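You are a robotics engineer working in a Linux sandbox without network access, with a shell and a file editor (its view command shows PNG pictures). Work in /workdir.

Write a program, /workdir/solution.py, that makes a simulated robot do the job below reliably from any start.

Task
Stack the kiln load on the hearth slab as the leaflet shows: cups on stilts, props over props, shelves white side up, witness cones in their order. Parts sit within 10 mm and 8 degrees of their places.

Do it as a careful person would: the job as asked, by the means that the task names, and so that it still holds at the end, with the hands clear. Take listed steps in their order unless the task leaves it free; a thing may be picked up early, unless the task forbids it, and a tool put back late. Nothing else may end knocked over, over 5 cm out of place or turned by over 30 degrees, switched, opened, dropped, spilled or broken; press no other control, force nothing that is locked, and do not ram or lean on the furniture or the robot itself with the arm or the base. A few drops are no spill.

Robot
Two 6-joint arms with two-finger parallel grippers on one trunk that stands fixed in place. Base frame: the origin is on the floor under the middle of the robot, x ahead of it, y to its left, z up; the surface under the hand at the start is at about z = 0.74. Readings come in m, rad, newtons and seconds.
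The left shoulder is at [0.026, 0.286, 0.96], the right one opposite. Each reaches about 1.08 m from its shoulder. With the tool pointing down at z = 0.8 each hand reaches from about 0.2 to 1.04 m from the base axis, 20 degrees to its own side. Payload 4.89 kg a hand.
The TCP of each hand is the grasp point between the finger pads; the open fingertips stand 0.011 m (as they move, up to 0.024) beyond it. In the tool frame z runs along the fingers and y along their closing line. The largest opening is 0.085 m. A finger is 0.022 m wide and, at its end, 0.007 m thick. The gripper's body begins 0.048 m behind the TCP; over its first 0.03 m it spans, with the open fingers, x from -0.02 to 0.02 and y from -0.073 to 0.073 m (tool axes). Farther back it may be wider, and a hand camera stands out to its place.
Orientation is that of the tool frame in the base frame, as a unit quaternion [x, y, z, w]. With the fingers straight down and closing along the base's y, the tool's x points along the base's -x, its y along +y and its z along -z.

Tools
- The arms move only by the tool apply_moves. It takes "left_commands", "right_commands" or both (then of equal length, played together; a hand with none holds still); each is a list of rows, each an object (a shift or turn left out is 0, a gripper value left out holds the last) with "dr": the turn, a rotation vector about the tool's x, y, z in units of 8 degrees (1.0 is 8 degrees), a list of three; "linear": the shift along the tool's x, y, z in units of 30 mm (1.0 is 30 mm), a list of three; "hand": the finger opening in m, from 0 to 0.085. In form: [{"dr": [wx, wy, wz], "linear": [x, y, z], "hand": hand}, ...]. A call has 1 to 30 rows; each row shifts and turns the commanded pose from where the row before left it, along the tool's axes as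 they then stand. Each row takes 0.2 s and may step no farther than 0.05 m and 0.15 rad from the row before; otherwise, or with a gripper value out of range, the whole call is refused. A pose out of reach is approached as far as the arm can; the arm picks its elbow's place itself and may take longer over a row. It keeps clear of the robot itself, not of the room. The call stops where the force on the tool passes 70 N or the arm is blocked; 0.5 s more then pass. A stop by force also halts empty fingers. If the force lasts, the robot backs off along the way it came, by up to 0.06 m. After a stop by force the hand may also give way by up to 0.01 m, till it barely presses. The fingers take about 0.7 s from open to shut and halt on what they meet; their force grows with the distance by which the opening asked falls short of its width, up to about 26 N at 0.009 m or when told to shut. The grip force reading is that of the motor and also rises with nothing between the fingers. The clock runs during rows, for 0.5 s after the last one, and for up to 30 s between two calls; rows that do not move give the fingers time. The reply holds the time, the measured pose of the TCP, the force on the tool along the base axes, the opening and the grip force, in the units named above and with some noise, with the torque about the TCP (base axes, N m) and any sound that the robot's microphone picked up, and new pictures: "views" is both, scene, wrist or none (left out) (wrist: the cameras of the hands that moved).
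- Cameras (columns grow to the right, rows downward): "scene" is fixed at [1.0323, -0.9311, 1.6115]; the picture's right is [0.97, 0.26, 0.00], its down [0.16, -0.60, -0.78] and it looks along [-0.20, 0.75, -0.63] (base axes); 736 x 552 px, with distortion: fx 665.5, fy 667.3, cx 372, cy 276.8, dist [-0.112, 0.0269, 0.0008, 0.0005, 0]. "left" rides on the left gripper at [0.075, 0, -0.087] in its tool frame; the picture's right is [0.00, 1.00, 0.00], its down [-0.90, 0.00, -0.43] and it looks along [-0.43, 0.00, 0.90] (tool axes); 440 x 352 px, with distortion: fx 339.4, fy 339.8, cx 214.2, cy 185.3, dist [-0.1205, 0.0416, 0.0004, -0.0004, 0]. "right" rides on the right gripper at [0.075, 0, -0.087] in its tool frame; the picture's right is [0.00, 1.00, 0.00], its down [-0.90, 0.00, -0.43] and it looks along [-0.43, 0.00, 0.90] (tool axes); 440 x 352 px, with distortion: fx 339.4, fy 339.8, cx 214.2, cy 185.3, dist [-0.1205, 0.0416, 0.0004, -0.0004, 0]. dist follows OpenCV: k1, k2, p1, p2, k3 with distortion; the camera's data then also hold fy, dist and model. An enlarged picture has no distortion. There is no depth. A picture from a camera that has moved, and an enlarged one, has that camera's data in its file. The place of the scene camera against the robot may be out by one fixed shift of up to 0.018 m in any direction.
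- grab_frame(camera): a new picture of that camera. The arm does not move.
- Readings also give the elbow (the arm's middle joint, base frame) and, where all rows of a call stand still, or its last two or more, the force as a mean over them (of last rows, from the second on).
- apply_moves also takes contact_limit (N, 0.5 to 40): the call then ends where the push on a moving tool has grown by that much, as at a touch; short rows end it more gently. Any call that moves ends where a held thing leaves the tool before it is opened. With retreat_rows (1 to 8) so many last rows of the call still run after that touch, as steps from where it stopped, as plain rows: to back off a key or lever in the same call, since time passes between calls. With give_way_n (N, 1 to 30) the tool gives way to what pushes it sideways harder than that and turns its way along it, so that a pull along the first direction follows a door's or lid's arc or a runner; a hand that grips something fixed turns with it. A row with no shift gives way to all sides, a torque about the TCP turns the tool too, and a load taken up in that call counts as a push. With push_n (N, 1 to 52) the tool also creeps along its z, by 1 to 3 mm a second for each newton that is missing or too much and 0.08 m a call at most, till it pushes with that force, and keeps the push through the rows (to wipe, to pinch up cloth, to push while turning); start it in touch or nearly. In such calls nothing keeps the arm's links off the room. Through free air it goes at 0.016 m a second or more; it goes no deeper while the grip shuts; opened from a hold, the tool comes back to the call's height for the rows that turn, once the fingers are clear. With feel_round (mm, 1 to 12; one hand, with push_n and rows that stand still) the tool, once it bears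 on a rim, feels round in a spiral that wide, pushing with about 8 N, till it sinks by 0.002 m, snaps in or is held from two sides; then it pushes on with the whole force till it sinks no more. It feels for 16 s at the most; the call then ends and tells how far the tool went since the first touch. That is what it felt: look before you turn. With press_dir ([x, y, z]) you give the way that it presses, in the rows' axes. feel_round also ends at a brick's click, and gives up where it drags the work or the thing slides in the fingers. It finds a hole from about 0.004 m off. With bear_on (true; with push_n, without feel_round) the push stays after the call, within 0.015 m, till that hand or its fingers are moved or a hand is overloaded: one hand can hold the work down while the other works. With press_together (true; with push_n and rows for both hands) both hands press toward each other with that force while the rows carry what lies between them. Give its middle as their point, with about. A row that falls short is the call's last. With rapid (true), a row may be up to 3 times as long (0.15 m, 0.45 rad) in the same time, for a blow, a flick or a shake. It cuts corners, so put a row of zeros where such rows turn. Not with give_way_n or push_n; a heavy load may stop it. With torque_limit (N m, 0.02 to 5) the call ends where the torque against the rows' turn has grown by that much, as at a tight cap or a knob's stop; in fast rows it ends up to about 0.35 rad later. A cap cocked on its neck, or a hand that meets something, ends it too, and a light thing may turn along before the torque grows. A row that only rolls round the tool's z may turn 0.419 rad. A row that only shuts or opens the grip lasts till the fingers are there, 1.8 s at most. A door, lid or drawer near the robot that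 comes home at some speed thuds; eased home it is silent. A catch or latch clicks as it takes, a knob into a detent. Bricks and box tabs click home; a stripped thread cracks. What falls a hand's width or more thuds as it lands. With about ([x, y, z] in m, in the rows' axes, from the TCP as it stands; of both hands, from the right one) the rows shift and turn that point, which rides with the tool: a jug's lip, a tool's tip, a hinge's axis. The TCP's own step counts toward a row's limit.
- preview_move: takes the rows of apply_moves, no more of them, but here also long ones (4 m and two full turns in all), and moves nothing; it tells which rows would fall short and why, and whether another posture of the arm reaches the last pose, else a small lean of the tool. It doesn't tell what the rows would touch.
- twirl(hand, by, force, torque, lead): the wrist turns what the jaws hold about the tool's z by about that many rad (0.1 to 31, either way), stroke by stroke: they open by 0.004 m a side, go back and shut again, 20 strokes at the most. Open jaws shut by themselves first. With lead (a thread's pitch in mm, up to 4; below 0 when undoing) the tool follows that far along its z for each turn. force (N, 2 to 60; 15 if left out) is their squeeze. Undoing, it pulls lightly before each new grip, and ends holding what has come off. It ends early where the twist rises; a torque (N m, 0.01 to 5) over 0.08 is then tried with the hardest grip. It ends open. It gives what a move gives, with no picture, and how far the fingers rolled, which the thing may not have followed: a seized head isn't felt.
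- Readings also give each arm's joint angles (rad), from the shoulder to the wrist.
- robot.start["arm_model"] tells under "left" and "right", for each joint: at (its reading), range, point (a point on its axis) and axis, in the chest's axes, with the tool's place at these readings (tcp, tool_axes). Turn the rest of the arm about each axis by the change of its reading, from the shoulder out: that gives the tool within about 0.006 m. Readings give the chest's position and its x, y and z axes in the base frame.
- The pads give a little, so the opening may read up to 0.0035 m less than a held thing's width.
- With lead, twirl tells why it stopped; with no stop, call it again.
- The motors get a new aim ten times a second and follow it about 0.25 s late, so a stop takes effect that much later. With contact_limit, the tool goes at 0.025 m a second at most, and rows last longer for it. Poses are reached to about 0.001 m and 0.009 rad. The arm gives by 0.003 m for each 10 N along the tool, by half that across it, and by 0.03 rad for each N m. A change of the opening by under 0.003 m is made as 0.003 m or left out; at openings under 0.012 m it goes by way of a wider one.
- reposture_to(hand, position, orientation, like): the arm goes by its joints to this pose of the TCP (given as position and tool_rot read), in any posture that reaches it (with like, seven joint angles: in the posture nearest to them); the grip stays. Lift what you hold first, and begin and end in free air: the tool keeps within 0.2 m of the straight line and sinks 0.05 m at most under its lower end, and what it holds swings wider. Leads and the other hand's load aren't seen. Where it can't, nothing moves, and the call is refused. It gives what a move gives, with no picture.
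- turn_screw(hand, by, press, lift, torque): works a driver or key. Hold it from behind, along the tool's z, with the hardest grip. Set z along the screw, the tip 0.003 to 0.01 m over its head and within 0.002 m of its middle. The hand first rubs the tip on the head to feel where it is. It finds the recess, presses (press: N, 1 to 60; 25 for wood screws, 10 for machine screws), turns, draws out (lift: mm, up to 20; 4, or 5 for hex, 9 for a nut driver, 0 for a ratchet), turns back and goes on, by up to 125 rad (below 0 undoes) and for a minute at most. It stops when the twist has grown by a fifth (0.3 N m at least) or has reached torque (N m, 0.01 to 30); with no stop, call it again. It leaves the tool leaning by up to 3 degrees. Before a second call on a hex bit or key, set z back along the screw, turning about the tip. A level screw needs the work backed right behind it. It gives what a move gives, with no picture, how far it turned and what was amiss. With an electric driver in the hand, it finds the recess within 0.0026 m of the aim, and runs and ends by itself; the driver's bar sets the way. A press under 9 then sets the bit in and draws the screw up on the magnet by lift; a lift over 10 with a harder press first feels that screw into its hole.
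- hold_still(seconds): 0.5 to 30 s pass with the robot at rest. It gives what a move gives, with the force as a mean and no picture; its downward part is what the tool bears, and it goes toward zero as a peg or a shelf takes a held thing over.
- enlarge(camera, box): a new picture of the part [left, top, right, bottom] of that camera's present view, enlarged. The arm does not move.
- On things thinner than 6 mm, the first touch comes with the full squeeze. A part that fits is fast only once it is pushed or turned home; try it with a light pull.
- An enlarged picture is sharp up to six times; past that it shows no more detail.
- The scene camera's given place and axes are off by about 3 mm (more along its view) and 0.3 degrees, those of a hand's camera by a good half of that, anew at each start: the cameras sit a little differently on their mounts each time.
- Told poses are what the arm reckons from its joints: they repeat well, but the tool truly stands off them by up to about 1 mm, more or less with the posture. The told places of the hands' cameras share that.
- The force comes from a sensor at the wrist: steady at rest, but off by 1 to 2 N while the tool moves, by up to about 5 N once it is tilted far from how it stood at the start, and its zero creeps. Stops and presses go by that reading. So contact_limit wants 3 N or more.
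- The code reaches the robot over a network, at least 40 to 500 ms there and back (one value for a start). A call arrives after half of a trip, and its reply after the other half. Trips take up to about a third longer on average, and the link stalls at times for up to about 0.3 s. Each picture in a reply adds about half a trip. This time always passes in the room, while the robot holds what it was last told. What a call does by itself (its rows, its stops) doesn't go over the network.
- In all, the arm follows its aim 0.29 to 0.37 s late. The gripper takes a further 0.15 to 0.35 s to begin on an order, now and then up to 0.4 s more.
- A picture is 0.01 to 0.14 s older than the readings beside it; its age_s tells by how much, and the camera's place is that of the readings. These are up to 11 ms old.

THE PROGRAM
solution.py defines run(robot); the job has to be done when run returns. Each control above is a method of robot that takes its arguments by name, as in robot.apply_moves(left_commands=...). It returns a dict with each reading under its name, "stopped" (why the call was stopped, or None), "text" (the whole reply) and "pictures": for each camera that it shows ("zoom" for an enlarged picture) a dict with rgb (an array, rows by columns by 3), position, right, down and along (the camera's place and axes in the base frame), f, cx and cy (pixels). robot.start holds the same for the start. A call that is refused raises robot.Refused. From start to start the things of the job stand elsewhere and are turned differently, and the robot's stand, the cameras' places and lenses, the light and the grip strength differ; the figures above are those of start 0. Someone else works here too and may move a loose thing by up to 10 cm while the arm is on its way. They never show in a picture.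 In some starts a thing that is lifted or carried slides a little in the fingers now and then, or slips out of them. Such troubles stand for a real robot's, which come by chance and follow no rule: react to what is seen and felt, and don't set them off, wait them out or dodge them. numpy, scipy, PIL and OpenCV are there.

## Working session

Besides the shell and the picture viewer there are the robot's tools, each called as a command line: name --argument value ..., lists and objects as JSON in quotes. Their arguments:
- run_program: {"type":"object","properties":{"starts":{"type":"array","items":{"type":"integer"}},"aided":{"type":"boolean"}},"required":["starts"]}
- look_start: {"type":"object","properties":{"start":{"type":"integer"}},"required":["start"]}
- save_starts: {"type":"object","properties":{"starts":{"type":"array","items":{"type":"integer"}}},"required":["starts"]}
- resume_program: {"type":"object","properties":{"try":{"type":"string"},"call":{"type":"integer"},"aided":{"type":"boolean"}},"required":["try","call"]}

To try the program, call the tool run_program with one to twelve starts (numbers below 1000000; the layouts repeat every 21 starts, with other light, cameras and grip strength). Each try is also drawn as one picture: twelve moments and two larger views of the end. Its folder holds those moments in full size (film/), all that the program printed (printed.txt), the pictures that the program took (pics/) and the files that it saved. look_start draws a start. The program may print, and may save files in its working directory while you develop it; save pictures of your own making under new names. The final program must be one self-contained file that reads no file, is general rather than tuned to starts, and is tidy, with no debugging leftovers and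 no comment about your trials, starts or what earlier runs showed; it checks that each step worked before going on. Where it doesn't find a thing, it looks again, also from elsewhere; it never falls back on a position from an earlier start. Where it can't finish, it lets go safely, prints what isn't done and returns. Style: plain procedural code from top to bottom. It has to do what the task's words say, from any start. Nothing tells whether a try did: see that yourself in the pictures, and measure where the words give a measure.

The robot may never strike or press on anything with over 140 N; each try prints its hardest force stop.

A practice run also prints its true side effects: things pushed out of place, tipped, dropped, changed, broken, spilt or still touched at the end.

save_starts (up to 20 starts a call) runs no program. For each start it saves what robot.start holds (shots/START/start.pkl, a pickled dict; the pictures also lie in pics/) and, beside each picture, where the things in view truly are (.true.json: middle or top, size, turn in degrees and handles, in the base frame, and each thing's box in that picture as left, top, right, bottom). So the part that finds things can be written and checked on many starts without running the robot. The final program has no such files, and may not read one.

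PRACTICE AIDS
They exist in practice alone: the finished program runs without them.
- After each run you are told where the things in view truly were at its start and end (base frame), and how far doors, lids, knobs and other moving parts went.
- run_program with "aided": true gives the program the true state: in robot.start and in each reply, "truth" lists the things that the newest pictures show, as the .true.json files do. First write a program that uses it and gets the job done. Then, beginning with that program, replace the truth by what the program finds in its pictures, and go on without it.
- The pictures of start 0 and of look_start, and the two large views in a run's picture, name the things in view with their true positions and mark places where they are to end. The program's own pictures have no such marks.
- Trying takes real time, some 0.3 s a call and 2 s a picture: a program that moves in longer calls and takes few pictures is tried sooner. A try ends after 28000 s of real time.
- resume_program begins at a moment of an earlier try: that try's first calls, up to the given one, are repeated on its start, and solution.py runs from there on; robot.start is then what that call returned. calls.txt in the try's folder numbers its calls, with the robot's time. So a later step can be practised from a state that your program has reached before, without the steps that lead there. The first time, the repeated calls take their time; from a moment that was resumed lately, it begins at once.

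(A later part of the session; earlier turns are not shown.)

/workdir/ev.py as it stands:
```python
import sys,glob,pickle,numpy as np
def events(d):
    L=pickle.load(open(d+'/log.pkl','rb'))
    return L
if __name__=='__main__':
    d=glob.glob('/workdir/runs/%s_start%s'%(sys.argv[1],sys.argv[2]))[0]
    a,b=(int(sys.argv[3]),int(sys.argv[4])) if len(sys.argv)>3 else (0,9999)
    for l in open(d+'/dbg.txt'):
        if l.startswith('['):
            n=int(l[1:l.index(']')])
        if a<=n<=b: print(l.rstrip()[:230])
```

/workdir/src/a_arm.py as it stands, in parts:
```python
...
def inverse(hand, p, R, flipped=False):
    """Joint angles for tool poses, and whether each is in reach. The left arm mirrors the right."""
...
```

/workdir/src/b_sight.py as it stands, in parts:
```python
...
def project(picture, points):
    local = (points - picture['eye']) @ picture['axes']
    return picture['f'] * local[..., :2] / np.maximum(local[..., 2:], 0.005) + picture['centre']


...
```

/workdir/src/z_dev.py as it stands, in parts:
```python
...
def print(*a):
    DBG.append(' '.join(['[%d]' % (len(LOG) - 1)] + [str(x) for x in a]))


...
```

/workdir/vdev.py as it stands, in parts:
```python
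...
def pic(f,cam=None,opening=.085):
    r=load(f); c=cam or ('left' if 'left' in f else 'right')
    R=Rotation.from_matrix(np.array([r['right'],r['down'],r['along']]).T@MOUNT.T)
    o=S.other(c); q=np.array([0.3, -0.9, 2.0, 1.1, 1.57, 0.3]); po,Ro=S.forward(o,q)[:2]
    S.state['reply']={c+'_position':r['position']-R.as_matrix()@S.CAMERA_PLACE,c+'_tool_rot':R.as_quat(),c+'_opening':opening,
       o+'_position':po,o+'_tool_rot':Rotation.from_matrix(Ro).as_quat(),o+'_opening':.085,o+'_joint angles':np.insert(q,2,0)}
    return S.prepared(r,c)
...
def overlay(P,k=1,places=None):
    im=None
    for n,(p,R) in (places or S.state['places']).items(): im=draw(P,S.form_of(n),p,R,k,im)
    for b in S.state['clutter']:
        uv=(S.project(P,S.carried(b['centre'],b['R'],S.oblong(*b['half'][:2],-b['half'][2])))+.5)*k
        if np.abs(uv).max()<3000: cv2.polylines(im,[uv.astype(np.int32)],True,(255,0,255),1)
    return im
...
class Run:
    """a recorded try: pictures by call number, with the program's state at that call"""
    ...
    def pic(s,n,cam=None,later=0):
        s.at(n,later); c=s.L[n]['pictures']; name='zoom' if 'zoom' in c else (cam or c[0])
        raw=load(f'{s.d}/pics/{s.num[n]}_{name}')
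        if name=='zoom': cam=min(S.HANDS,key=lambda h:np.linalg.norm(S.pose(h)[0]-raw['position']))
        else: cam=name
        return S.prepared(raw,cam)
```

run_program --starts '[107,109,111,123,121,124,125,120,119,110,113,112]' --aided true

```text
start 107: the program ran to its end; ended at 904 s after 293 calls; force stops 0; side effects: none; picture: runs/039_start107/film.png
truly, at the start (base frame, m): hearth slab middle [0.806, 0.028, 0.755], turned -45.0 degrees; tall kiln prop middle [0.622, 0.166, 0.772], turned 143.0 degrees; short kiln prop middle [0.526, 0.031, 0.765], turned 160.0 degrees; tall kiln prop middle [0.569, 0.065, 0.772], turned 151.0 degrees; short kiln prop middle [0.586, 0.006, 0.765], turned 112.0 degrees; tall kiln prop middle [0.745, 0.164, 0.772], turned -58.0 degrees; short kiln prop middle [0.771, 0.432, 0.765], turned -98.0 degrees; kiln stilt middle [0.707, -0.126, 0.746], turned -7.0 degrees; chalky espresso cup middle [0.661, 0.079, 0.761], turned -151.0 degrees; kiln stilt middle [0.616, 0.251, 0.746], turned 117.0 degrees; chalky espresso cup middle [0.552, 0.193, 0.761], turned 72.0 degrees; kiln shelf middle [1.043, -0.117, 0.826], turned 135.0 degrees; kiln shelf middle [1.08, -0.147, 0.826], turned 135.0 degrees; cone holder middle [0.644, -0.044, 0.746], turned -138.0 degrees; witness cone middle [0.882, -0.083, 0.76], turned -79.0 degrees; witness cone middle [0.962, -0.28, 0.76], turned 108.0 degrees
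truly, at the end (base frame, m): hearth slab middle [0.806, 0.028, 0.755], turned -45.0 degrees; tall kiln prop middle [0.723, 0.029, 0.802], turned 130.0 degrees; short kiln prop middle [0.722, 0.029, 0.869], turned 111.0 degrees; tall kiln prop middle [0.806, -0.055, 0.802], turned -59.0 degrees; short kiln prop middle [0.807, -0.056, 0.869], turned -81.0 degrees; kiln shelf middle [0.807, 0.028, 0.839], turned -135.0 degrees; kiln shelf middle [0.804, 0.031, 0.898], turned -136.0 degrees; cone holder middle [0.799, 0.019, 0.85], turned -44.0 degrees; witness cone middle [0.797, 0.02, 0.868], turned 76.0 degrees; witness cone middle [0.819, 0.002, 0.868], turned -43.0 degrees; terracotta salt dish middle [0.799, 0.02, 0.914], turned -105.0 degrees
[108] Trouble: the way to the third short prop is not free
[109] Trouble: the third short prop is not where it was
[116] Trouble: the way to the third short prop is not free
[117] Trouble: the third short prop is not where it was
[292] The load is stacked.

start 109: the program ran to its end; ended at 888 s after 300 calls; force stops 0; side effects: none; picture: runs/039_start109/film.png
truly, at the start (base frame, m): hearth slab middle [0.802, 0.042, 0.755], turned -127.0 degrees; tall kiln prop middle [0.784, 0.44, 0.772], turned -132.0 degrees; short kiln prop middle [0.685, 0.115, 0.765], turned -20.0 degrees; tall kiln prop middle [0.797, 0.35, 0.772], turned -100.0 degrees; short kiln prop middle [0.625, 0.054, 0.765], turned 131.0 degrees; tall kiln prop middle [0.742, 0.273, 0.772], turned 28.0 degrees; short kiln prop middle [0.554, 0.161, 0.765], turned -14.0 degrees; kiln stilt middle [0.69, 0.19, 0.746], turned 35.0 degrees; chalky espresso cup middle [0.508, 0.213, 0.761], turned 102.0 degrees; kiln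 stilt middle [0.472, 0.046, 0.746], turned 81.0 degrees; chalky espresso cup middle [0.572, -0.004, 0.761], turned -160.0 degrees; kiln shelf middle [1.03, -0.139, 0.826], turned 0.0 degrees; kiln shelf middle [1.044, -0.185, 0.826], turned 0.0 degrees; cone holder middle [0.594, -0.1, 0.746], turned 22.0 degrees; witness cone middle [0.759, -0.154, 0.76], turned 62.0 degrees; witness cone middle [0.87, -0.105, 0.76], turned -146.0 degrees
truly, at the end (base frame, m): hearth slab middle [0.802, 0.042, 0.755], turned -127.0 degrees; tall kiln prop middle [0.717, 0.03, 0.802], turned -114.0 degrees; short kiln prop middle [0.789, 0.126, 0.869], turned 17.0 degrees; tall kiln prop middle [0.849, 0.003, 0.802], turned -40.0 degrees; short kiln prop middle [0.849, 0.006, 0.869], turned -178.0 degrees; tall kiln prop middle [0.788, 0.126, 0.802], turned 5.0 degrees; short kiln prop middle [0.717, 0.03, 0.869], turned -7.0 degrees; kiln stilt middle [0.781, 0.003, 0.776], turned -4.0 degrees; chalky espresso cup middle [0.782, 0.004, 0.804], turned -163.0 degrees; kiln shelf middle [0.803, 0.041, 0.839], turned -127.0 degrees; kiln shelf middle [0.803, 0.041, 0.898], turned -127.0 degrees; cone holder middle [0.79, 0.05, 0.85], turned -129.0 degrees; witness cone middle [0.774, 0.031, 0.868], turned -9.0 degrees; terracotta salt dish middle [0.792, 0.048, 0.914], turned 101.0 degrees
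[132] Trouble: the first shelf has moved
[138] Trouble: the first shelf has moved
[299] The load is stacked.

start 111: the program ran to its end; ended at 493 s after 158 calls; force stops 0; side effects: none; picture: runs/039_start111/film.png
truly, at the start (base frame, m): hearth slab middle [0.78, 0.003, 0.755], turned -43.0 degrees; tall kiln prop middle [0.626, 0.163, 0.772], turned -13.0 degrees; short kiln prop middle [0.651, 0.114, 0.765], turned 136.0 degrees; tall kiln prop middle [0.686, 0.346, 0.772], turned -56.0 degrees; short kiln prop middle [0.516, -0.085, 0.765], turned 43.0 degrees; tall kiln prop middle [0.741, 0.142, 0.772], turned 57.0 degrees; short kiln prop middle [0.675, 0.219, 0.765], turned -75.0 degrees; kiln stilt middle [0.532, -0.004, 0.746], turned 175.0 degrees; chalky espresso cup middle [0.566, 0.107, 0.761], turned 38.0 degrees; kiln stilt middle [0.569, 0.253, 0.746], turned -167.0 degrees; chalky espresso cup middle [0.52, 0.178, 0.761], turned -71.0 degrees; kiln shelf middle [1.017, -0.109, 0.826], turned 135.0 degrees; kiln shelf middle [1.047, -0.147, 0.826], turned 135.0 degrees; cone holder middle [0.771, -0.209, 0.746], turned -112.0 degrees; witness cone middle [0.891, -0.121, 0.76], turned -68.0 degrees; witness cone middle [1.079, -0.209, 0.76], turned 57.0 degrees
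truly, at the end (base frame, m): hearth slab middle [0.78, 0.003, 0.755], turned -43.0 degrees; tall kiln prop middle [0.696, 0.0, 0.802], turned -37.0 degrees; short kiln prop middle [0.651, 0.114, 0.765], turned 136.0 degrees; short kiln prop middle [0.516, -0.085, 0.765], turned 43.0 degrees; tall kiln prop middle [0.785, -0.081, 0.802], turned 39.0 degrees; short kiln prop middle [0.675, 0.219, 0.765], turned -75.0 degrees; kiln stilt middle [0.817, -0.021, 0.776], turned -163.0 degrees; chalky espresso cup middle [0.818, -0.021, 0.804], turned -75.0 degrees; kiln shelf middle [0.779, 0.005, 0.839], turned -133.0 degrees; kiln shelf middle [1.047, -0.147, 0.826], turned -48.0 degrees; cone holder middle [0.773, -0.005, 0.85], turned -43.0 degrees; witness cone middle [0.755, 0.015, 0.868], turned -44.0 degrees; witness cone middle [1.079, -0.209, 0.76], turned 57.0 degrees; witness cone middle [0.879, -0.074, 0.76], turned 97.0 degrees; terracotta salt dish middle [0.611, -0.143, 0.751], turned -42.0 degrees
[156] Trouble: no hand can get at the pink cone
[156] Trouble: no hand can get at the pink cone
[156] Trouble: no hand can get at the pink cone
[156] Trouble: no hand can get at the pink cone
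[157] Not done: pink cone, purple cone, first short prop, second short prop, third short prop, second shelf, dish

start 123: the program ran to its end; ended at 863 s after 271 calls; force stops 0; side effects: none; picture: runs/039_start123/film.png
truly, at the start (base frame, m): hearth slab middle [0.848, -0.005, 0.755], turned -36.0 degrees; tall kiln prop middle [0.713, 0.177, 0.772], turned 155.0 degrees; short kiln prop middle [0.775, -0.125, 0.765], turned 138.0 degrees; tall kiln prop middle [0.759, 0.152, 0.772], turned 101.0 degrees; short kiln prop middle [0.804, 0.32, 0.765], turned 143.0 degrees; tall kiln prop middle [0.74, 0.083, 0.772], turned 117.0 degrees; short kiln prop middle [0.624, 0.015, 0.765], turned 160.0 degrees; kiln stilt middle [0.584, -0.061, 0.746], turned -137.0 degrees; chalky espresso cup middle [0.684, 0.309, 0.761], turned -24.0 degrees; kiln stilt middle [0.47, 0.129, 0.746], turned 140.0 degrees; chalky espresso cup middle [0.616, 0.205, 0.761], turned -152.0 degrees; kiln shelf middle [1.051, -0.164, 0.826], turned 135.0 degrees; kiln shelf middle [1.093, -0.189, 0.826], turned 135.0 degrees; cone holder middle [0.816, -0.26, 0.746], turned -28.0 degrees; witness cone middle [0.782, -0.192, 0.76], turned 85.0 degrees; witness cone middle [0.686, -0.144, 0.76], turned 135.0 degrees
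truly, at the end (base frame, m): hearth slab middle [0.848, -0.005, 0.755], turned -36.0 degrees; tall kiln prop middle [0.764, -0.019, 0.802], turned 153.0 degrees; short kiln prop middle [0.861, -0.091, 0.869], turned 141.0 degrees; tall kiln prop middle [0.862, -0.09, 0.802], turned 116.0 degrees; short kiln prop middle [0.765, -0.018, 0.869], turned -172.0 degrees; kiln stilt middle [0.888, -0.024, 0.776], turned -155.0 degrees; chalky espresso cup middle [0.889, -0.023, 0.804], turned -103.0 degrees; kiln shelf middle [0.848, -0.004, 0.839], turned -126.0 degrees; kiln shelf middle [0.848, -0.005, 0.898], turned -125.0 degrees; cone holder middle [0.842, -0.017, 0.85], turned -36.0 degrees; witness cone middle [0.843, -0.015, 0.868], turned -36.0 degrees; witness cone middle [0.865, -0.034, 0.868], turned -154.0 degrees; terracotta salt dish middle [0.842, -0.013, 0.914], turned -171.0 degrees
[207] Trouble: a move was stopped: stopped in row 6 (right hand): the held thing left the tool; the commanded 
[270] The load is stacked.

start 121: the program ran to its end; ended at 886 s after 302 calls; force stops 0; side effects: none; picture: runs/039_start121/film.png
truly, at the start (base frame, m): hearth slab middle [0.751, 0.006, 0.755], turned -135.0 degrees; tall kiln prop middle [0.627, 0.302, 0.772], turned 139.0 degrees; short kiln prop middle [0.659, 0.367, 0.765], turned -138.0 degrees; tall kiln prop middle [0.776, 0.377, 0.772], turned 140.0 degrees; short kiln prop middle [0.619, 0.071, 0.765], turned -124.0 degrees; tall kiln prop middle [0.644, 0.252, 0.772], turned -113.0 degrees; short kiln prop middle [0.492, 0.117, 0.765], turned 101.0 degrees; kiln stilt middle [0.612, 0.195, 0.746], turned 149.0 degrees; chalky espresso cup middle [0.542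, -0.099, 0.761], turned 33.0 degrees; kiln stilt middle [0.593, 0.128, 0.746], turned -61.0 degrees; chalky espresso cup middle [0.713, 0.203, 0.761], turned -152.0 degrees; kiln shelf middle [1.032, -0.14, 0.826], turned 0.0 degrees; kiln shelf middle [1.056, -0.181, 0.826], turned 0.0 degrees; cone holder middle [0.702, -0.214, 0.746], turned -42.0 degrees; witness cone middle [0.817, -0.212, 0.76], turned 38.0 degrees; witness cone middle [0.761, -0.152, 0.76], turned 71.0 degrees
truly, at the end (base frame, m): hearth slab middle [0.751, 0.006, 0.755], turned -135.0 degrees; tall kiln prop middle [0.666, 0.007, 0.802], turned -172.0 degrees; short kiln prop middle [0.794, -0.037, 0.869], turned -134.0 degrees; tall kiln prop middle [0.751, 0.09, 0.802], turned 145.0 degrees; short kiln prop middle [0.752, 0.09, 0.869], turned -119.0 degrees; tall kiln prop middle [0.793, -0.037, 0.802], turned -77.0 degrees; short kiln prop middle [0.666, 0.007, 0.869], turned 103.0 degrees; kiln stilt middle [0.724, -0.03, 0.776], turned -16.0 degrees; chalky espresso cup middle [0.725, -0.03, 0.804], turned -149.0 degrees; kiln shelf middle [0.751, 0.005, 0.839], turned -135.0 degrees; kiln shelf middle [0.751, 0.005, 0.898], turned -136.0 degrees; cone holder middle [0.745, 0.015, 0.85], turned -137.0 degrees; witness cone middle [0.726, -0.001, 0.868], turned -17.0 degrees; terracotta salt dish middle [0.744, 0.011, 0.914], turned 22.0 degrees
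[156] Trouble: the fingers missed the holder
[158] Trouble: the holder is not where it was
[301] The load is stacked.

start 124: the program ran to its end; ended at 82 s after 19 calls; force stops 0; side effects: none; picture: runs/039_start124/film.png
truly, at the start (base frame, m): hearth slab middle [0.812, 0.042, 0.755], turned -41.0 degrees; tall kiln prop middle [0.603, 0.268, 0.772], turned 61.0 degrees; short kiln prop middle [0.665, -0.173, 0.765], turned 110.0 degrees; tall kiln prop middle [0.619, 0.013, 0.772], turned 48.0 degrees; short kiln prop middle [0.679, 0.236, 0.765], turned 98.0 degrees; tall kiln prop middle [0.669, 0.114, 0.772], turned -153.0 degrees; short kiln prop middle [0.838, 0.375, 0.765], turned 94.0 degrees; kiln stilt middle [0.73, 0.156, 0.746], turned 52.0 degrees; chalky espresso cup middle [0.599, 0.154, 0.761], turned -16.0 degrees; kiln stilt middle [0.506, 0.057, 0.746], turned -30.0 degrees; chalky espresso cup middle [0.5, 0.196, 0.761], turned -106.0 degrees; kiln shelf middle [1.004, -0.132, 0.826], turned 135.0 degrees; kiln shelf middle [1.038, -0.165, 0.826], turned 135.0 degrees; cone holder middle [0.779, -0.208, 0.746], turned 107.0 degrees; witness cone middle [0.706, -0.101, 0.76], turned 143.0 degrees; witness cone middle [0.566, 0.011, 0.76], turned -136.0 degrees
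truly, at the end (base frame, m): hearth slab middle [0.812, 0.042, 0.755], turned -41.0 degrees; tall kiln prop middle [0.603, 0.268, 0.772], turned 61.0 degrees; short kiln prop middle [0.665, -0.173, 0.765], turned 110.0 degrees; tall kiln prop middle [0.619, 0.013, 0.772], turned 48.0 degrees; short kiln prop middle [0.679, 0.236, 0.765], turned 98.0 degrees; tall kiln prop middle [0.669, 0.114, 0.772], turned -153.0 degrees; short kiln prop middle [0.838, 0.375, 0.765], turned 94.0 degrees; kiln stilt middle [0.73, 0.156, 0.746], turned 52.0 degrees; chalky espresso cup middle [0.599, 0.154, 0.761], turned -16.0 degrees; kiln stilt middle [0.506, 0.057, 0.746], turned -30.0 degrees; chalky espresso cup middle [0.5, 0.196, 0.761], turned -106.0 degrees; kiln shelf middle [1.004, -0.132, 0.826], turned 135.0 degrees; kiln shelf middle [1.038, -0.165, 0.826], turned 135.0 degrees; cone holder middle [0.779, -0.208, 0.746], turned 107.0 degrees; witness cone middle [0.706, -0.101, 0.76], turned 143.0 degrees; witness cone middle [0.566, 0.011, 0.76], turned -136.0 degrees
[17] Trouble: the right arm fell short
 cup, green cup, first tall prop, second tall prop, third tall prop, first shelf, holder, yellow cone, pink cone, purple cone, first short prop, second short prop, third short prop, second shelf, dish

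start 125: the program ran to its end; ended at 955 s after 284 calls; force stops 0; side effects: none; picture: runs/039_start125/film.png
truly, at the start (base frame, m): hearth slab middle [0.804, 0.035, 0.755], turned -38.0 degrees; tall kiln prop middle [0.697, 0.235, 0.772], turned -61.0 degrees; short kiln prop middle [0.508, 0.185, 0.765], turned 135.0 degrees; tall kiln prop middle [0.745, 0.192, 0.772], turned 130.0 degrees; short kiln prop middle [0.658, -0.014, 0.765], turned 160.0 degrees; short kiln prop middle [0.609, 0.347, 0.765], turned 75.0 degrees; kiln stilt middle [0.493, 0.087, 0.746], turned -2.0 degrees; chalky espresso cup middle [0.526, -0.009, 0.761], turned 94.0 degrees; kiln stilt middle [0.584, 0.075, 0.746], turned 73.0 degrees; chalky espresso cup middle [0.683, -0.119, 0.761], turned -87.0 degrees; kiln shelf middle [1.02, -0.111, 0.826], turned 135.0 degrees; kiln shelf middle [1.056, -0.143, 0.826], turned 135.0 degrees; cone holder middle [0.583, 0.225, 0.746], turned 75.0 degrees; witness cone middle [0.811, -0.239, 0.76], turned 51.0 degrees; witness cone middle [0.599, -0.102, 0.76], turned -4.0 degrees; witness cone middle [0.672, 0.112, 0.76], turned 67.0 degrees
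truly, at the end (base frame, m): hearth slab middle [0.804, 0.035, 0.755], turned -38.0 degrees; tall kiln prop middle [0.719, 0.025, 0.802], turned -62.0 degrees; short kiln prop middle [0.72, 0.025, 0.869], turned 133.0 degrees; tall kiln prop middle [0.815, -0.05, 0.802], turned 143.0 degrees; short kiln prop middle [0.84, 0.082, 0.869], turned 154.0 degrees; short kiln prop middle [0.814, -0.049, 0.869], turned 75.0 degrees; kiln stilt middle [0.774, 0.068, 0.776], turned 81.0 degrees; kiln stilt middle [0.844, 0.015, 0.776], turned 81.0 degrees; chalky espresso cup middle [0.845, 0.015, 0.804], turned -13.0 degrees; kiln shelf middle [0.804, 0.035, 0.839], turned -128.0 degrees; kiln shelf middle [1.056, -0.143, 0.826], turned -30.0 degrees; cone holder middle [0.799, 0.025, 0.85], turned -36.0 degrees; witness cone middle [0.774, 0.041, 0.868], turned 84.0 degrees; witness cone middle [0.8, 0.023, 0.868], turned -156.0 degrees; witness cone middle [0.818, 0.009, 0.868], turned 85.0 degrees; terracotta salt dish middle [0.899, -0.104, 0.751], turned 62.0 degrees
[282] Trouble: no hand can get at the holder
[282] Trouble: no hand can get at the holder
[282] Trouble: no hand can get at the holder
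[282] Trouble: no hand can get at the holder
[283] Not done: holder, second shelf, dish

start 120: the program ran to its end; ended at 781 s after 266 calls; force stops 0; side effects: none; picture: runs/039_start120/film.png
truly, at the start (base frame, m): hearth slab middle [0.807, 0.013, 0.755], turned -45.0 degrees; tall kiln prop middle [0.633, -0.116, 0.772], turned 50.0 degrees; short kiln prop middle [0.739, -0.163, 0.765], turned 155.0 degrees; tall kiln prop middle [0.552, 0.258, 0.772], turned 50.0 degrees; short kiln prop middle [0.646, 0.138, 0.765], turned 107.0 degrees; tall kiln prop middle [0.583, 0.124, 0.772], turned 9.0 degrees; short kiln prop middle [0.618, 0.294, 0.765], turned 143.0 degrees; kiln stilt middle [0.76, 0.159, 0.746], turned -167.0 degrees; chalky espresso cup middle [0.508, 0.085, 0.761], turned -14.0 degrees; kiln stilt middle [0.573, 0.047, 0.746], turned 57.0 degrees; chalky espresso cup middle [0.703, 0.421, 0.761], turned 154.0 degrees; kiln shelf middle [1.022, -0.121, 0.826], turned 135.0 degrees; kiln shelf middle [1.053, -0.158, 0.826], turned 135.0 degrees; cone holder middle [0.603, -0.042, 0.746], turned 103.0 degrees; witness cone middle [0.939, -0.186, 0.76], turned 128.0 degrees; witness cone middle [0.87, -0.332, 0.76], turned 178.0 degrees
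truly, at the end (base frame, m): hearth slab middle [0.807, 0.013, 0.755], turned -45.0 degrees; tall kiln prop middle [0.806, -0.073, 0.802], turned 12.0 degrees; short kiln prop middle [0.722, 0.013, 0.869], turned 155.0 degrees; tall kiln prop middle [0.721, 0.012, 0.802], turned 67.0 degrees; short kiln prop middle [0.807, -0.071, 0.869], turned 177.0 degrees; kiln stilt middle [0.843, -0.013, 0.776], turned -165.0 degrees; chalky espresso cup middle [0.842, -0.012, 0.804], turned 152.0 degrees; kiln shelf middle [0.807, 0.013, 0.839], turned -135.0 degrees; kiln shelf middle [0.807, 0.014, 0.898], turned -135.0 degrees; cone holder middle [0.799, 0.002, 0.85], turned -45.0 degrees; witness cone middle [0.797, 0.003, 0.868], turned 75.0 degrees; witness cone middle [0.819, -0.019, 0.868], turned -165.0 degrees; terracotta salt dish middle [0.799, 0.005, 0.914], turned -107.0 degrees
[265] The load is stacked.

start 119: the program ran to its end; ended at 833 s after 288 calls; force stops 0; side effects: none; picture: runs/039_start119/film.png
truly, at the start (base frame, m): hearth slab middle [0.806, 0.028, 0.755], turned -45.0 degrees; tall kiln prop middle [0.667, -0.028, 0.772], turned -44.0 degrees; short kiln prop middle [0.748, 0.305, 0.765], turned 108.0 degrees; tall kiln prop middle [0.7, 0.238, 0.772], turned -103.0 degrees; short kiln prop middle [0.481, 0.144, 0.765], turned -165.0 degrees; tall kiln prop middle [0.508, 0.185, 0.772], turned -43.0 degrees; short kiln prop middle [0.68, 0.177, 0.765], turned 148.0 degrees; kiln stilt middle [0.654, -0.113, 0.746], turned 68.0 degrees; chalky espresso cup middle [0.614, 0.193, 0.761], turned -143.0 degrees; kiln stilt middle [0.579, -0.078, 0.746], turned 135.0 degrees; chalky espresso cup middle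 [0.635, 0.11, 0.761], turned 43.0 degrees; kiln shelf middle [1.006, -0.155, 0.826], turned 135.0 degrees; kiln shelf middle [1.037, -0.192, 0.826], turned 135.0 degrees; cone holder middle [0.725, -0.092, 0.746], turned -54.0 degrees; witness cone middle [0.62, -0.153, 0.76], turned -129.0 degrees; witness cone middle [0.674, -0.163, 0.76], turned 15.0 degrees
truly, at the end (base frame, m): hearth slab middle [0.806, 0.028, 0.755], turned -45.0 degrees; tall kiln prop middle [0.722, 0.029, 0.802], turned -40.0 degrees; tall kiln prop middle [0.807, -0.056, 0.802], turned -98.0 degrees; short kiln prop middle [0.807, -0.056, 0.869], turned 150.0 degrees; short kiln prop middle [0.721, 0.029, 0.869], turned 153.0 degrees; kiln stilt middle [0.842, 0.004, 0.776], turned 74.0 degrees; chalky espresso cup middle [0.842, 0.003, 0.804], turned 29.0 degrees; kiln shelf middle [0.805, 0.029, 0.839], turned -135.0 degrees; kiln shelf middle [0.805, 0.028, 0.898], turned -135.0 degrees; cone holder middle [0.801, 0.016, 0.85], turned -45.0 degrees; witness cone middle [0.802, 0.014, 0.868], turned -164.0 degrees; witness cone middle [0.821, -0.005, 0.868], turned -165.0 degrees; terracotta salt dish middle [0.798, 0.021, 0.914], turned -27.0 degrees
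[76] Trouble: a move was stopped: stopped in row 5 (right hand): the held thing left the tool; the commanded p
[287] The load is stacked.

start 110: the program ran to its end; ended at 935 s after 318 calls; force stops 0; side effects: none; picture: runs/039_start110/film.png
truly, at the start (base frame, m): hearth slab middle [0.816, 0.066, 0.755], turned -43.0 degrees; tall kiln prop middle [0.503, 0.031, 0.772], turned -40.0 degrees; short kiln prop middle [0.592, 0.139, 0.765], turned -169.0 degrees; tall kiln prop middle [0.666, 0.313, 0.772], turned -6.0 degrees; short kiln prop middle [0.615, -0.105, 0.765], turned 133.0 degrees; tall kiln prop middle [0.752, 0.417, 0.772], turned 179.0 degrees; short kiln prop middle [0.581, -0.035, 0.765], turned -143.0 degrees; kiln stilt middle [0.658, 0.03, 0.746], turned 87.0 degrees; chalky espresso cup middle [0.578, 0.318, 0.761], turned 36.0 degrees; kiln stilt middle [0.679, 0.174, 0.746], turned 111.0 degrees; chalky espresso cup middle [0.553, 0.207, 0.761], turned -58.0 degrees; kiln shelf middle [0.992, -0.116, 0.826], turned 135.0 degrees; kiln shelf middle [1.027, -0.148, 0.826], turned 135.0 degrees; cone holder middle [0.725, -0.094, 0.746], turned -74.0 degrees; witness cone middle [0.821, -0.219, 0.76], turned -172.0 degrees; witness cone middle [1.033, -0.263, 0.76], turned -162.0 degrees
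truly, at the end (base frame, m): hearth slab middle [0.816, 0.066, 0.755], turned -43.0 degrees; tall kiln prop middle [0.819, -0.018, 0.802], turned -41.0 degrees; short kiln prop middle [0.819, -0.019, 0.869], turned -155.0 degrees; tall kiln prop middle [0.731, 0.062, 0.802], turned -9.0 degrees; short kiln prop middle [0.732, 0.061, 0.869], turned 134.0 degrees; kiln stilt middle [0.852, 0.041, 0.776], turned 77.0 degrees; chalky espresso cup middle [0.853, 0.04, 0.804], turned -57.0 degrees; kiln shelf middle [0.818, 0.065, 0.839], turned -133.0 degrees; kiln shelf middle [0.817, 0.066, 0.898], turned -132.0 degrees; cone holder middle [0.815, 0.051, 0.85], turned -42.0 degrees; witness cone middle [0.834, 0.034, 0.868], turned 78.0 degrees; terracotta salt dish middle [0.808, 0.059, 0.914], turned 116.0 degrees
[81] Trouble: the way to the first tall prop is not free
[317] The load is stacked.

start 113: the program ran to its end; ended at 178 s after 34 calls; force stops 0; side effects: none; picture: runs/039_start113/film.png
truly, at the start (base frame, m): hearth slab middle [0.815, 0.066, 0.755], turned -43.0 degrees; tall kiln prop middle [0.695, -0.018, 0.772], turned -31.0 degrees; short kiln prop middle [0.685, 0.213, 0.765], turned 16.0 degrees; tall kiln prop middle [0.641, 0.184, 0.772], turned -143.0 degrees; short kiln prop middle [0.609, 0.266, 0.765], turned 43.0 degrees; tall kiln prop middle [0.575, 0.137, 0.772], turned 61.0 degrees; short kiln prop middle [0.709, 0.29, 0.765], turned 82.0 degrees; kiln stilt middle [0.484, 0.009, 0.746], turned -141.0 degrees; chalky espresso cup middle [0.631, 0.078, 0.761], turned 132.0 degrees; kiln stilt middle [0.749, 0.372, 0.746], turned -68.0 degrees; chalky espresso cup middle [0.559, 0.044,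 0.761], turned 23.0 degrees; kiln shelf middle [1.024, -0.114, 0.826], turned 135.0 degrees; kiln shelf middle [1.058, -0.148, 0.826], turned 135.0 degrees; cone holder middle [0.589, -0.062, 0.746], turned -128.0 degrees; witness cone middle [0.902, -0.045, 0.76], turned -109.0 degrees; witness cone middle [0.777, -0.177, 0.76], turned -137.0 degrees
truly, at the end (base frame, m): hearth slab middle [0.815, 0.066, 0.755], turned -43.0 degrees; tall kiln prop middle [0.695, -0.018, 0.772], turned -31.0 degrees; short kiln prop middle [0.685, 0.213, 0.765], turned 16.0 degrees; tall kiln prop middle [0.641, 0.184, 0.772], turned -143.0 degrees; short kiln prop middle [0.609, 0.266, 0.765], turned 43.0 degrees; tall kiln prop middle [0.575, 0.137, 0.772], turned 61.0 degrees; short kiln prop middle [0.709, 0.29, 0.765], turned 82.0 degrees; kiln stilt middle [0.759, 0.098, 0.776], turned -61.0 degrees; chalky espresso cup middle [0.631, 0.078, 0.761], turned 132.0 degrees; kiln stilt middle [0.749, 0.372, 0.746], turned -68.0 degrees; chalky espresso cup middle [0.559, 0.044, 0.761], turned 23.0 degrees; kiln shelf middle [1.024, -0.114, 0.826], turned 135.0 degrees; kiln shelf middle [1.058, -0.148, 0.826], turned 135.0 degrees; cone holder middle [0.589, -0.062, 0.746], turned -128.0 degrees; witness cone middle [0.902, -0.045, 0.76], turned -109.0 degrees; witness cone middle [0.777, -0.177, 0.76], turned -137.0 degrees
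[28] Trouble: a move was stopped: stopped in row 24 (right hand): the held thing left the tool; the commanded 
[32] Trouble: no hand can get at the first stilt
[32] Trouble: no hand can get at the first stilt
[32] Trouble: no hand can get at the first stilt
 cup, green cup, first tall prop, second tall prop, third tall prop, first shelf, holder, yellow cone, pink cone, purple cone, first short prop, second short prop, third short prop, second shelf, dish

start 112: the program ran to its end; ended at 806 s after 277 calls; force stops 0; side effects: none; picture: runs/039_start112/film.png
truly, at the start (base frame, m): hearth slab middle [0.806, 0.028, 0.755], turned -45.0 degrees; tall kiln prop middle [0.695, 0.103, 0.772], turned -145.0 degrees; short kiln prop middle [0.723, -0.079, 0.765], turned -160.0 degrees; tall kiln prop middle [0.52, 0.138, 0.772], turned 48.0 degrees; short kiln prop middle [0.624, 0.024, 0.765], turned -161.0 degrees; tall kiln prop middle [0.636, 0.257, 0.772], turned 30.0 degrees; short kiln prop middle [0.767, 0.186, 0.765], turned -90.0 degrees; kiln stilt middle [0.591, 0.087, 0.746], turned 65.0 degrees; chalky espresso cup middle [0.59, 0.188, 0.761], turned 118.0 degrees; kiln stilt middle [0.712, 0.384, 0.746], turned 121.0 degrees; chalky espresso cup middle [0.636, -0.076, 0.761], turned -38.0 degrees; kiln shelf middle [1.002, -0.125, 0.826], turned 135.0 degrees; kiln shelf middle [1.033, -0.161, 0.826], turned 135.0 degrees; cone holder middle [0.672, -0.152, 0.746], turned -136.0 degrees; witness cone middle [0.949, -0.248, 0.76], turned 109.0 degrees; witness cone middle [0.728, 0.161, 0.76], turned 89.0 degrees
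truly, at the end (base frame, m): hearth slab middle [0.806, 0.028, 0.755], turned -45.0 degrees; tall kiln prop middle [0.807, -0.057, 0.802], turned -142.0 degrees; short kiln prop middle [0.806, -0.057, 0.869], turned -158.0 degrees; tall kiln prop middle [0.723, 0.028, 0.802], turned 45.0 degrees; short kiln prop middle [0.722, 0.028, 0.869], turned -93.0 degrees; kiln stilt middle [0.841, 0.004, 0.776], turned 76.0 degrees; chalky espresso cup middle [0.843, 0.004, 0.804], turned -43.0 degrees; kiln shelf middle [0.806, 0.027, 0.839], turned -135.0 degrees; kiln shelf middle [0.805, 0.028, 0.898], turned -135.0 degrees; cone holder middle [0.802, 0.018, 0.85], turned -44.0 degrees; witness cone middle [0.803, 0.017, 0.868], turned -164.0 degrees; witness cone middle [0.822, 0.001, 0.868], turned -45.0 degrees; terracotta salt dish middle [0.8, 0.021, 0.914], turned -139.0 degrees
[276] The load is stacked.
```

```bash
cd /workdir && python3 ev2.py 039 | grep -v "witness cone moved" | cut -c1-170; echo; grep -h "check " runs/039_*/dbg.txt | cut -c1-90 | sort -k1,1 | head -70
```

```text
39_start107
   127 t=447.8 short kiln prop moved [0.771, 0.432, 0.765] -> [0.766, 0.437, 0.765] yaw -98.0->-99.0 tilt 0
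   213 t=671.0 purple cone slid [ -5.1  -0.9 -34.4] base [ 3.  -4.4 34.4] tilt 0 open 0.014
   214 t=672.8 purple cone slid [  0.8   0.3 -17.1] base [-0.4  0.8 17.1] tilt 0 open 0.014
   215 t=674.6 purple cone slid [-0.2 -0.  -2.7] base [ 0.1 -0.1  2.7] tilt 0 open 0.014
   217 t=677.5 purple cone slid [ 3.1 -1.3 11.7] base [ -3.7   4.4 -10.7] tilt 0 open 0.014
   218 t=681.5 purple cone slid [  1.3   2.3 -16.1] base [ 0.4  2.4 16.1] tilt 0 open 0.014
39_start109

39_start110
   238 t=705.8 purple cone slid [ 12.   0. -35.] base [-2.6  2.3 36.8] tilt 0 open 0.014
   239 t=707.7 purple cone slid [  5.8   1.4 -14.6] base [-1.4 -0.7 15.7] tilt 0 open 0.014
   240 t=709.9 purple cone slid [ 1.6  0.3 -3.5] base [-0.2 -0.3  3.9] tilt 0 open 0.014
   242 t=713.0 purple cone slid [-0.4  0.1 12.3] base [  2.3   0.2 -12.1] tilt 0 open 0.014
   243 t=717.0 purple cone slid [  5.2  -1.6 -14.6] base [ 0.1  1.8 15.5] tilt 0 open 0.0137
   289 t=851.9 second shelf slid [-1.6  1.1  3. ] base [-2.4  2.4 -1.1] tilt 0 open 0.0094
39_start111

39_start112
   176 t=515.4 pink cone slid [ 0.7 -0.6  2.7] base [ 1.3 -0.4 -2.5] tilt 2 open 0.0131
   195 t=564.3 purple cone slid [  3.8  -0.1 -36. ] base [-2.6  2.8 36. ] tilt 0 open 0.0141
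   196 t=566.0 purple cone slid [  3.3   0.3 -15.9] base [-0.2 -0.1 16.2] tilt 0 open 0.0141
   197 t=568.1 purple cone slid [ 0.9 -0.2 -3.1] base [ 0.3 -0.1  3.2] tilt 0 open 0.0141
   199 t=571.3 purple cone slid [ 5.4 -0.4 12.3] base [  5.   -2.  -12.3] tilt 0 open 0.0141
   200 t=575.4 purple cone slid [  1.1  -2.  -13.5] base [ 0.4  2.7 13.4] tilt 0 open 0.0141
39_start113
   28 t=127.9 first stilt slid [-20.9   9.4  22.9] base [-18.5  -1.  -26.5] tilt 0 open 0.0248
   28 t=127.9 {'right': 'first stilt'} stopped in row 24 (right hand): the held thing left the tool; the comm
39_start119
   76 t=244.1 first tall prop slid [49.7 31.  49.8] base [-49.1   2.6 -59. ] tilt 0 open 0.0158
   76 t=244.1 {'right': 'first tall prop'} stopped in row 5 (right hand): the held thing left the tool; the comma
   208 t=606.2 purple cone slid [  4.3   0.5 -35.3] base [-2.6  1.8 35.4] tilt 0 open 0.014
   209 t=608.0 purple cone slid [  3.1  -0.7 -15.4] base [ 0.4  0.6 15.7] tilt 0 open 0.014
   210 t=610.2 purple cone slid [ 0.6  0.1 -4.1] base [-0.3  0.1  4.1] tilt 0 open 0.014
   212 t=613.3 purple cone slid [ 4.3  0.2 12.3] base [  3.8  -1.7 -12.4] tilt 0 open 0.014
   213 t=617.7 purple cone slid [  1.7   0.4 -13.6] base [-1.   0.5 13.6] tilt 0 open 0.014
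39_start120
   184 t=548.1 purple cone slid [  5.1  -0.1 -34.5] base [-1.5  1.5 34.8] tilt 0 open 0.014
   185 t=550.0 purple cone slid [  3.1   0.3 -15. ] base [-0.3 -0.2 15.3] tilt 0 open 0.014
   186 t=552.2 purple cone slid [ 1.1 -0.  -4.1] base [ 0.2 -0.2  4.2] tilt 0 open 0.014
   188 t=555.3 purple cone slid [ 1.1  1.2 11.9] base [  0.7  -0.1 -12. ] tilt 0 open 0.014
   189 t=559.4 purple cone slid [  1.7  -1.4 -14.6] base [ 0.2  2.  14.7] tilt 0 open 0.014
39_start121
   41 t=153.7 second stilt slid [-1.3  2.1  0.9] base [ 1.9  1.5 -1.1] tilt 0 open 0.0327
   154 t=473.4 cone holder moved [0.702, -0.214, 0.746] -> [0.719, -0.161, 0.746] yaw -42.0->-53.0 tilt 0
   182 t=551.9 yellow cone slid [-0.6  2.5 -0.2] base [0.4 2.5 0.4] tilt 22 open 0.0139
   183 t=558.7 yellow cone slid [-0.9 -2.5  0.1] base [-0.1  2.7 -0.2] tilt 3 open 0.0139
   221 t=654.8 purple cone slid [-19.    5.5  -5.1] base [-10.4 -17.5   1.1] tilt 0 open 0.0135
   222 t=656.6 purple cone slid [  4.1   1.8 -35.8] base [-1.  -3.9 35.8] tilt 0 open 0.0135
   223 t=658.2 purple cone slid [  3.   -1.6 -14.9] base [-1.3  1.1 15.2] tilt 0 open 0.0135
   224 t=660.4 purple cone slid [ 0.7  0.1 -4.1] base [-0.  -0.2  4.2] tilt 0 open 0.0135
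   226 t=663.3 purple cone slid [-3.5  0.9 11.3] base [  3.1  -0.8 -11.4] tilt 0 open 0.0135
   227 t=667.7 purple cone slid [  6.3   1.5 -16. ] base [ 2.9  1.  17. ] tilt 0 open 0.0135
   273 t=805.7 second shelf slid [ 0.5 -2.7  7. ] base [-2.5  6.6 -2.7] tilt 1 open 0.0089
39_start123
   181 t=561.0 purple cone slid [  3.9  -0.9 -36.7] base [-2.7  2.8 36.7] tilt 0 open 0.014
   182 t=563.1 purple cone slid [  4.2   0.5 -15.2] base [ 0.5 -0.9 15.7] tilt 0 open 0.014
   183 t=565.4 purple cone slid [ 0.9 -0.  -4. ] base [0.1 0.  4.1] tilt 0 open 0.014
   185 t=569.0 purple cone slid [ 1.9 -0.2 13.2] base [  2.3   0.9 -13.1] tilt 0 open 0.014
   186 t=573.5 purple cone slid [  2.1  -0.4 -16.1] base [-0.7  0.9 16.2] tilt 0 open 0.014
   207 t=633.2 {'right': 'second short prop'} stopped in row 6 (right hand): the held thing left the tool; the comma
   208 t=636.7 short kiln prop moved [0.665, -0.001, 0.767] -> [0.661, -0.003, 0.765] yaw -172.0->-172.0 tilt 0
   243 t=773.4 second shelf slid [-4.6  0.5  3.3] base [-5.4  1.8 -0.5] tilt 1 open 0.0088
39_start124

39_start125


[105]    check third short prop 0.80 0.80 [ 2.3 -3.5 -0. ]
[119]    check third short prop 0.79 1.00 [ 2.7 -3.4 -0. ]
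[162]    check slab 0.25 0.62 [-0.5  1.6  0. ]
[211]    check slab 0.16 0.67 [ 0.4 -0.4 -0. ]
[211]    check third short prop 0.72 1.00 [-2.4  1.9 -0. ]
[231]    check slab 0.12 0.62 [-0.2 -0.1  0. ]
[236]    check slab 0.05 0.56 [-0.6  0.  -0. ]
[239]    check holder 0.34 0.72 [ 1.5 -0.9  0. ]
[239]    check slab 0.12 0.66 [ 0.  -0.2 -0. ]
[240]    check slab 0.11 0.65 [ 0.3  0.3 -0. ]
[243]    check slab 0.00 0.53 [0. 0. 0.]
[251]    check pink cone 0.69 1.00 [ 3.6 -0.1 -0. ]
[251]    check slab 0.11 0.65 [ 0.3 -0.8 -0. ]
[253]    check holder 0.11 0.68 [0.5 0.7 0. ]
[253]    check slab 0.10 0.66 [0.1 0.2 0. ]
[257]    check slab 0.09 0.66 [ 0.1 -0.1 -0. ]
[259]    check slab 0.05 0.66 [ 0.3 -0.6 -0. ]
[259]    check third tall prop 0.35 0.41 [-0.7 -1.9 -0. ]
[262]    check slab 0.06 0.55 [ 0.1 -0.3 -0. ]
[264]    check slab 0.13 0.54 [-0.2 -0.3  0. ]
[265]    check slab 0.48 0.65 [ 0.  -0.2  0. ]
[266]    check slab 0.00 0.53 [-0.  -0.2 -0. ]
[267]    check slab 0.37 0.64 [-0.   0.1  0. ]
[269]    check slab 0.04 0.56 [-0.6 -0.  -0. ]
[274]    check slab 0.11 0.65 [ 0.2 -0.8 -0. ]
[275]    check slab 0.12 0.65 [0.3 0.1 0. ]
[282]    check holder 0.80 0.69 [ 1.3 -2.9  0. ]
[282]    check pink cone 0.74 0.78 [ 2.2 -3.7  0. ]
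[282]    check slab 0.07 0.66 [ 0.3 -0.7 -0. ]
[282]    check slab 0.32 0.69 [-0.2 -0.4 -0. ]
[282]    check third tall prop 0.33 0.42 [-0.3 -2.2 -0. ]
[282]    check yellow cone 0.72 0.78 [ 1.8 -3.2  0. ]
[286]    check slab 0.12 0.66 [ 0.2 -0.4  0. ]
[291]    check slab 0.09 0.65 [-0.1 -0.3 -0. ]
[300]    check slab 0.41 0.54 [-0.2  0.3  0. ]
[316]    check slab 0.32 0.69 [-0.6 -0.3 -0. ]
[80]    check holder 0.48 0.57 [ 4.7 -3.8  0. ]
[80]    check purple cone 0.97 0.61 [ 5.  -4.1  0. ]
```

```bash
cd /workdir && echo 111; python3 ev.py 039 111 112 157 | cut -c1-150; echo 124; python3 ev.py 039 124; tail -4 runs/039_start124/calls.txt | cut -c1-300; echo 113;  python3 ev.py 039 113 | head -12
```

```text
111
[116]   held 0.85 False [1.  0.8 0.9] [-0.4  0.2 -0.4] open 9.2
[119]   down 1.2 [0.4 0.5] [-3.4  1.   3.7]
[122]   look 0.86 [-0.1  0.7  0.7] [-0.1 -0.2  0.2]
[122]   off [-0.7  1.1  0.7] 90.2
[122] holder right 1.4 tilt 12
[127]   look 0.88 [-0.3  1.4  0. ] [ 0.  -0.   0.4]
[128]   again 0.90 [ 0.  -0.4  0. ]
[130]   grip 26.8 36.1 [0.4 0.1 0.8]
[132]   held 0.87 False [ 0.4 -0.7 -0.1] [-0.   0.2  0. ] open 26.8
[135]   down 0.4 [-0.6 -0.3] [ 0.4 -0.1  1.8]
[138]   look 0.92 [1.2 0.1 0. ] [ 0.   0.  -0.1]
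[138]   off [0.6 0.2 0. ] -0.0
[138] yellow cone right 1.6 tilt 12
[141]   look 0.97 [-0.4 -0.6  0. ] [-0. -0.  2.]
[142]   again 0.92 [ 0.2  0.2 -0. ]
[144]   grip 14.0 33.9 [-0.1  0.7  0.5]
[146]   held 0.82 False [-0.   0.4 -0.3] [ 0.1 -0.  -0. ] open 14.0
[149]    level 0.1
[150]    rim 0.91 0.87 holder [ 0.8 -1.5  0.3] cone [0.2 0.1 0.2] to go [-0.2 -4.9  0. ] [-0.4 -0.6 -0.4]
[150]    ways [1.2 2.7 5.1] deepest 3.1
[151]    start [ 0.1  0.1 -0.3]
[152]    end 16 [-0.2 -0.3  0.1] [-0.3  1.1  0.8]
[155]   look 0.87 [0.6 0.3 0. ] [-0.  -0.  -0.2]
[156]   look 0.67 [-0.6 -0.4  0. ] [-0. -0. -1.]
[156]   off [ 1.7 -0.3  0. ] 118.8
[156] Trouble: no hand can get at the pink cone
[156] Trouble: no hand can get at the pink cone
[156] Trouble: no hand can get at the pink cone
[156] Trouble: no hand can get at the pink cone
[156] Trouble: no hand can get at the pink cone
[156] Trouble: no hand can get at the pink cone
[157] Not done: pink cone, purple cone, first short prop, second short prop, third short prop, second shelf, dish
124
[17] Trouble: the right arm fell short
[18] Not done: first stilt, second stilt, blue cup, green cup, first tall prop, second tall prop, third tall prop, first shelf, holder, yellow cone, pink cone, purple cone, first short prop, second short prop, third short prop, se
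[19] cpu 7.7
16 69.4 s apply_moves
17 75.3 s apply_moves
18 81.3 s apply_moves
19 81.8 s grab_frame
113
[21] first stilt right 1.3 tilt 12
[23]   look 0.92 [ 0.2  1.5 -0. ] [-0. -0.  0.]
[24]   again 0.89 [ 0.  -0.1  0. ]
[26]   grip 33.1 33.4 [ 0.3 -0.5 -0.2]
[28]    !! call 28 stopped in row 24 (right hand): the held thing left the tool; the commanded pose is now the measured one []
[28] Trouble: a move was stopped: stopped in row 24 (right hand): the held thing left the tool; the commanded pose is now the measured one
[32]    found first stilt 0.60 [758.2  96.2 778.5] tilt 159
[32]    looked 0 []
[32] Trouble: no hand can get at the first stilt
[32] Trouble: no hand can get at the first stilt
[32] Trouble: no hand can get at the first stilt
[32] Trouble: no hand can get at the first stilt
```

```bash
cd /workdir && python3 - <<'E'
from vdev import *
np.set_printoptions(precision=3,suppress=True,linewidth=200)
r=Run('039_start124')
for n in range(13,19):
    L=r.L[n]; print(n,L['right_position'],L['right_joint angles'],L['left_joint angles'],L['stopped'])
print(r.L[17]['text'][:600])
print(r.L[18]['state']['shunned'])
p,R=r.L[18]['state']['shunned']['right'][0]
print(S.inverse('right',p,R))
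r=Run('039_start113')
ims=[]
pl=dict(r.L[33]['state']['places'])
for n in (30,31,32):
    P=r.pic(n); im=overlay(P,4,{'first stilt':pl['first stilt']}); u,v=(S.project(P,pl['first stilt'][0])*4).astype(int)
    ims.append(np.pad(im,((200,200),(200,200),(0,0)))[v:v+400,u:u+400])
Image.fromarray(np.hstack(ims)).save('tmp/v.png')
print([t for t in r.L[32]['truth'] if 'stilt' in t['name']])
E
```

```text
13 [0.1321, -0.257, 1.1604] [0.304, -0.901, 0.0, 2.0, 1.105, 1.571, 0.298] [0.298, 1.023, 0.0, 0.49, 1.511, 1.567, -1.773] None
14 [0.1323, -0.257, 1.1604] [0.304, -0.901, 0.0, 2.0, 1.105, 1.571, 0.298] [0.29, 1.018, 0.0, 0.501, 1.524, 1.569, -2.592] None
15 [0.1321, -0.257, 1.1604] [0.304, -0.901, 0.0, 2.0, 1.105, 1.571, 0.298] [0.284, 0.831, 0.0, 0.841, 1.672, 1.571, -0.761] None
16 [0.132, -0.2573, 1.1604] [0.302, -0.901, 0.0, 2.0, 1.105, 1.571, 0.297] [0.295, -0.895, 0.0, 1.995, 1.094, 1.569, 0.295] None
17 [0.7649, 0.0279, 0.9545] [0.408, 0.846, 0.0, 0.862, 1.785, 1.585, 0.147] [0.295, -0.894, 0.0, 1.995, 1.094, 1.571, 0.295] None
18 [0.1308, -0.2568, 1.1583] [0.305, -0.908, 0.0, 2.007, 1.108, 1.571, 0.304] [0.295, -0.894, 0.0, 1.995, 1.094, 1.571, 0.295] None
t: 75.3
left_position: [0.1327, 0.2578, 1.1613]
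left_tool_rot: [0.0, 1.0, 0.001, -0.003]
left_force: [-0.8, -0.1, 0.6]
left_ft_torque: [0.01, -0.11, 0.01]
left_opening: 0.0852
left_grip_force: 0.0
left_joint angles: [0.295, -0.894, 0.0, 1.995, 1.094, 1.571, 0.295]
left_elbow: [-0.2589, 0.5099, 1.2261]
right_position: [0.7649, 0.0279, 0.9545]
right_tool_rot: [-0.13, 0.991, 0.004, 0.039]
right_force: [0.5, 0.1, 0.1]
right_ft_torque: [-0.03, 0.08, 0.02]
right_opening: 0.0852
right_grip_force: 0.0
right_joint angles: [0.408, 0.846, 0.0, 0.862, 1.785, 1.585, 0.147]
right_elbow: [0.3491, -0.2872, 1.
{'right': [(array([0.766, 0.031, 0.96 ]), array([[-0.962, -0.259,  0.084],
       [-0.258,  0.966,  0.023],
       [-0.087,  0.   , -0.996]]))], 'left': []}
(array([0.411, 0.844, 0.854, 1.785, 1.584, 0.149]), np.True_)
[{'name': 'kiln stilt', 'centre': [0.759, 0.098, 0.776], 'size': [0.034, 0.034, 0.013], 'yaw': -61.0, 'tilt': 0, 'foot_top_z': [0.77, 0.783]}, {'name': 'kiln stilt', 'centre': [0.749, 0.372, 0.746], 'size': [0.034, 0.034, 0.013], 'yaw': -68.0, 'tilt': 0, 'foot_top_z': [0.74, 0.753]}]
```

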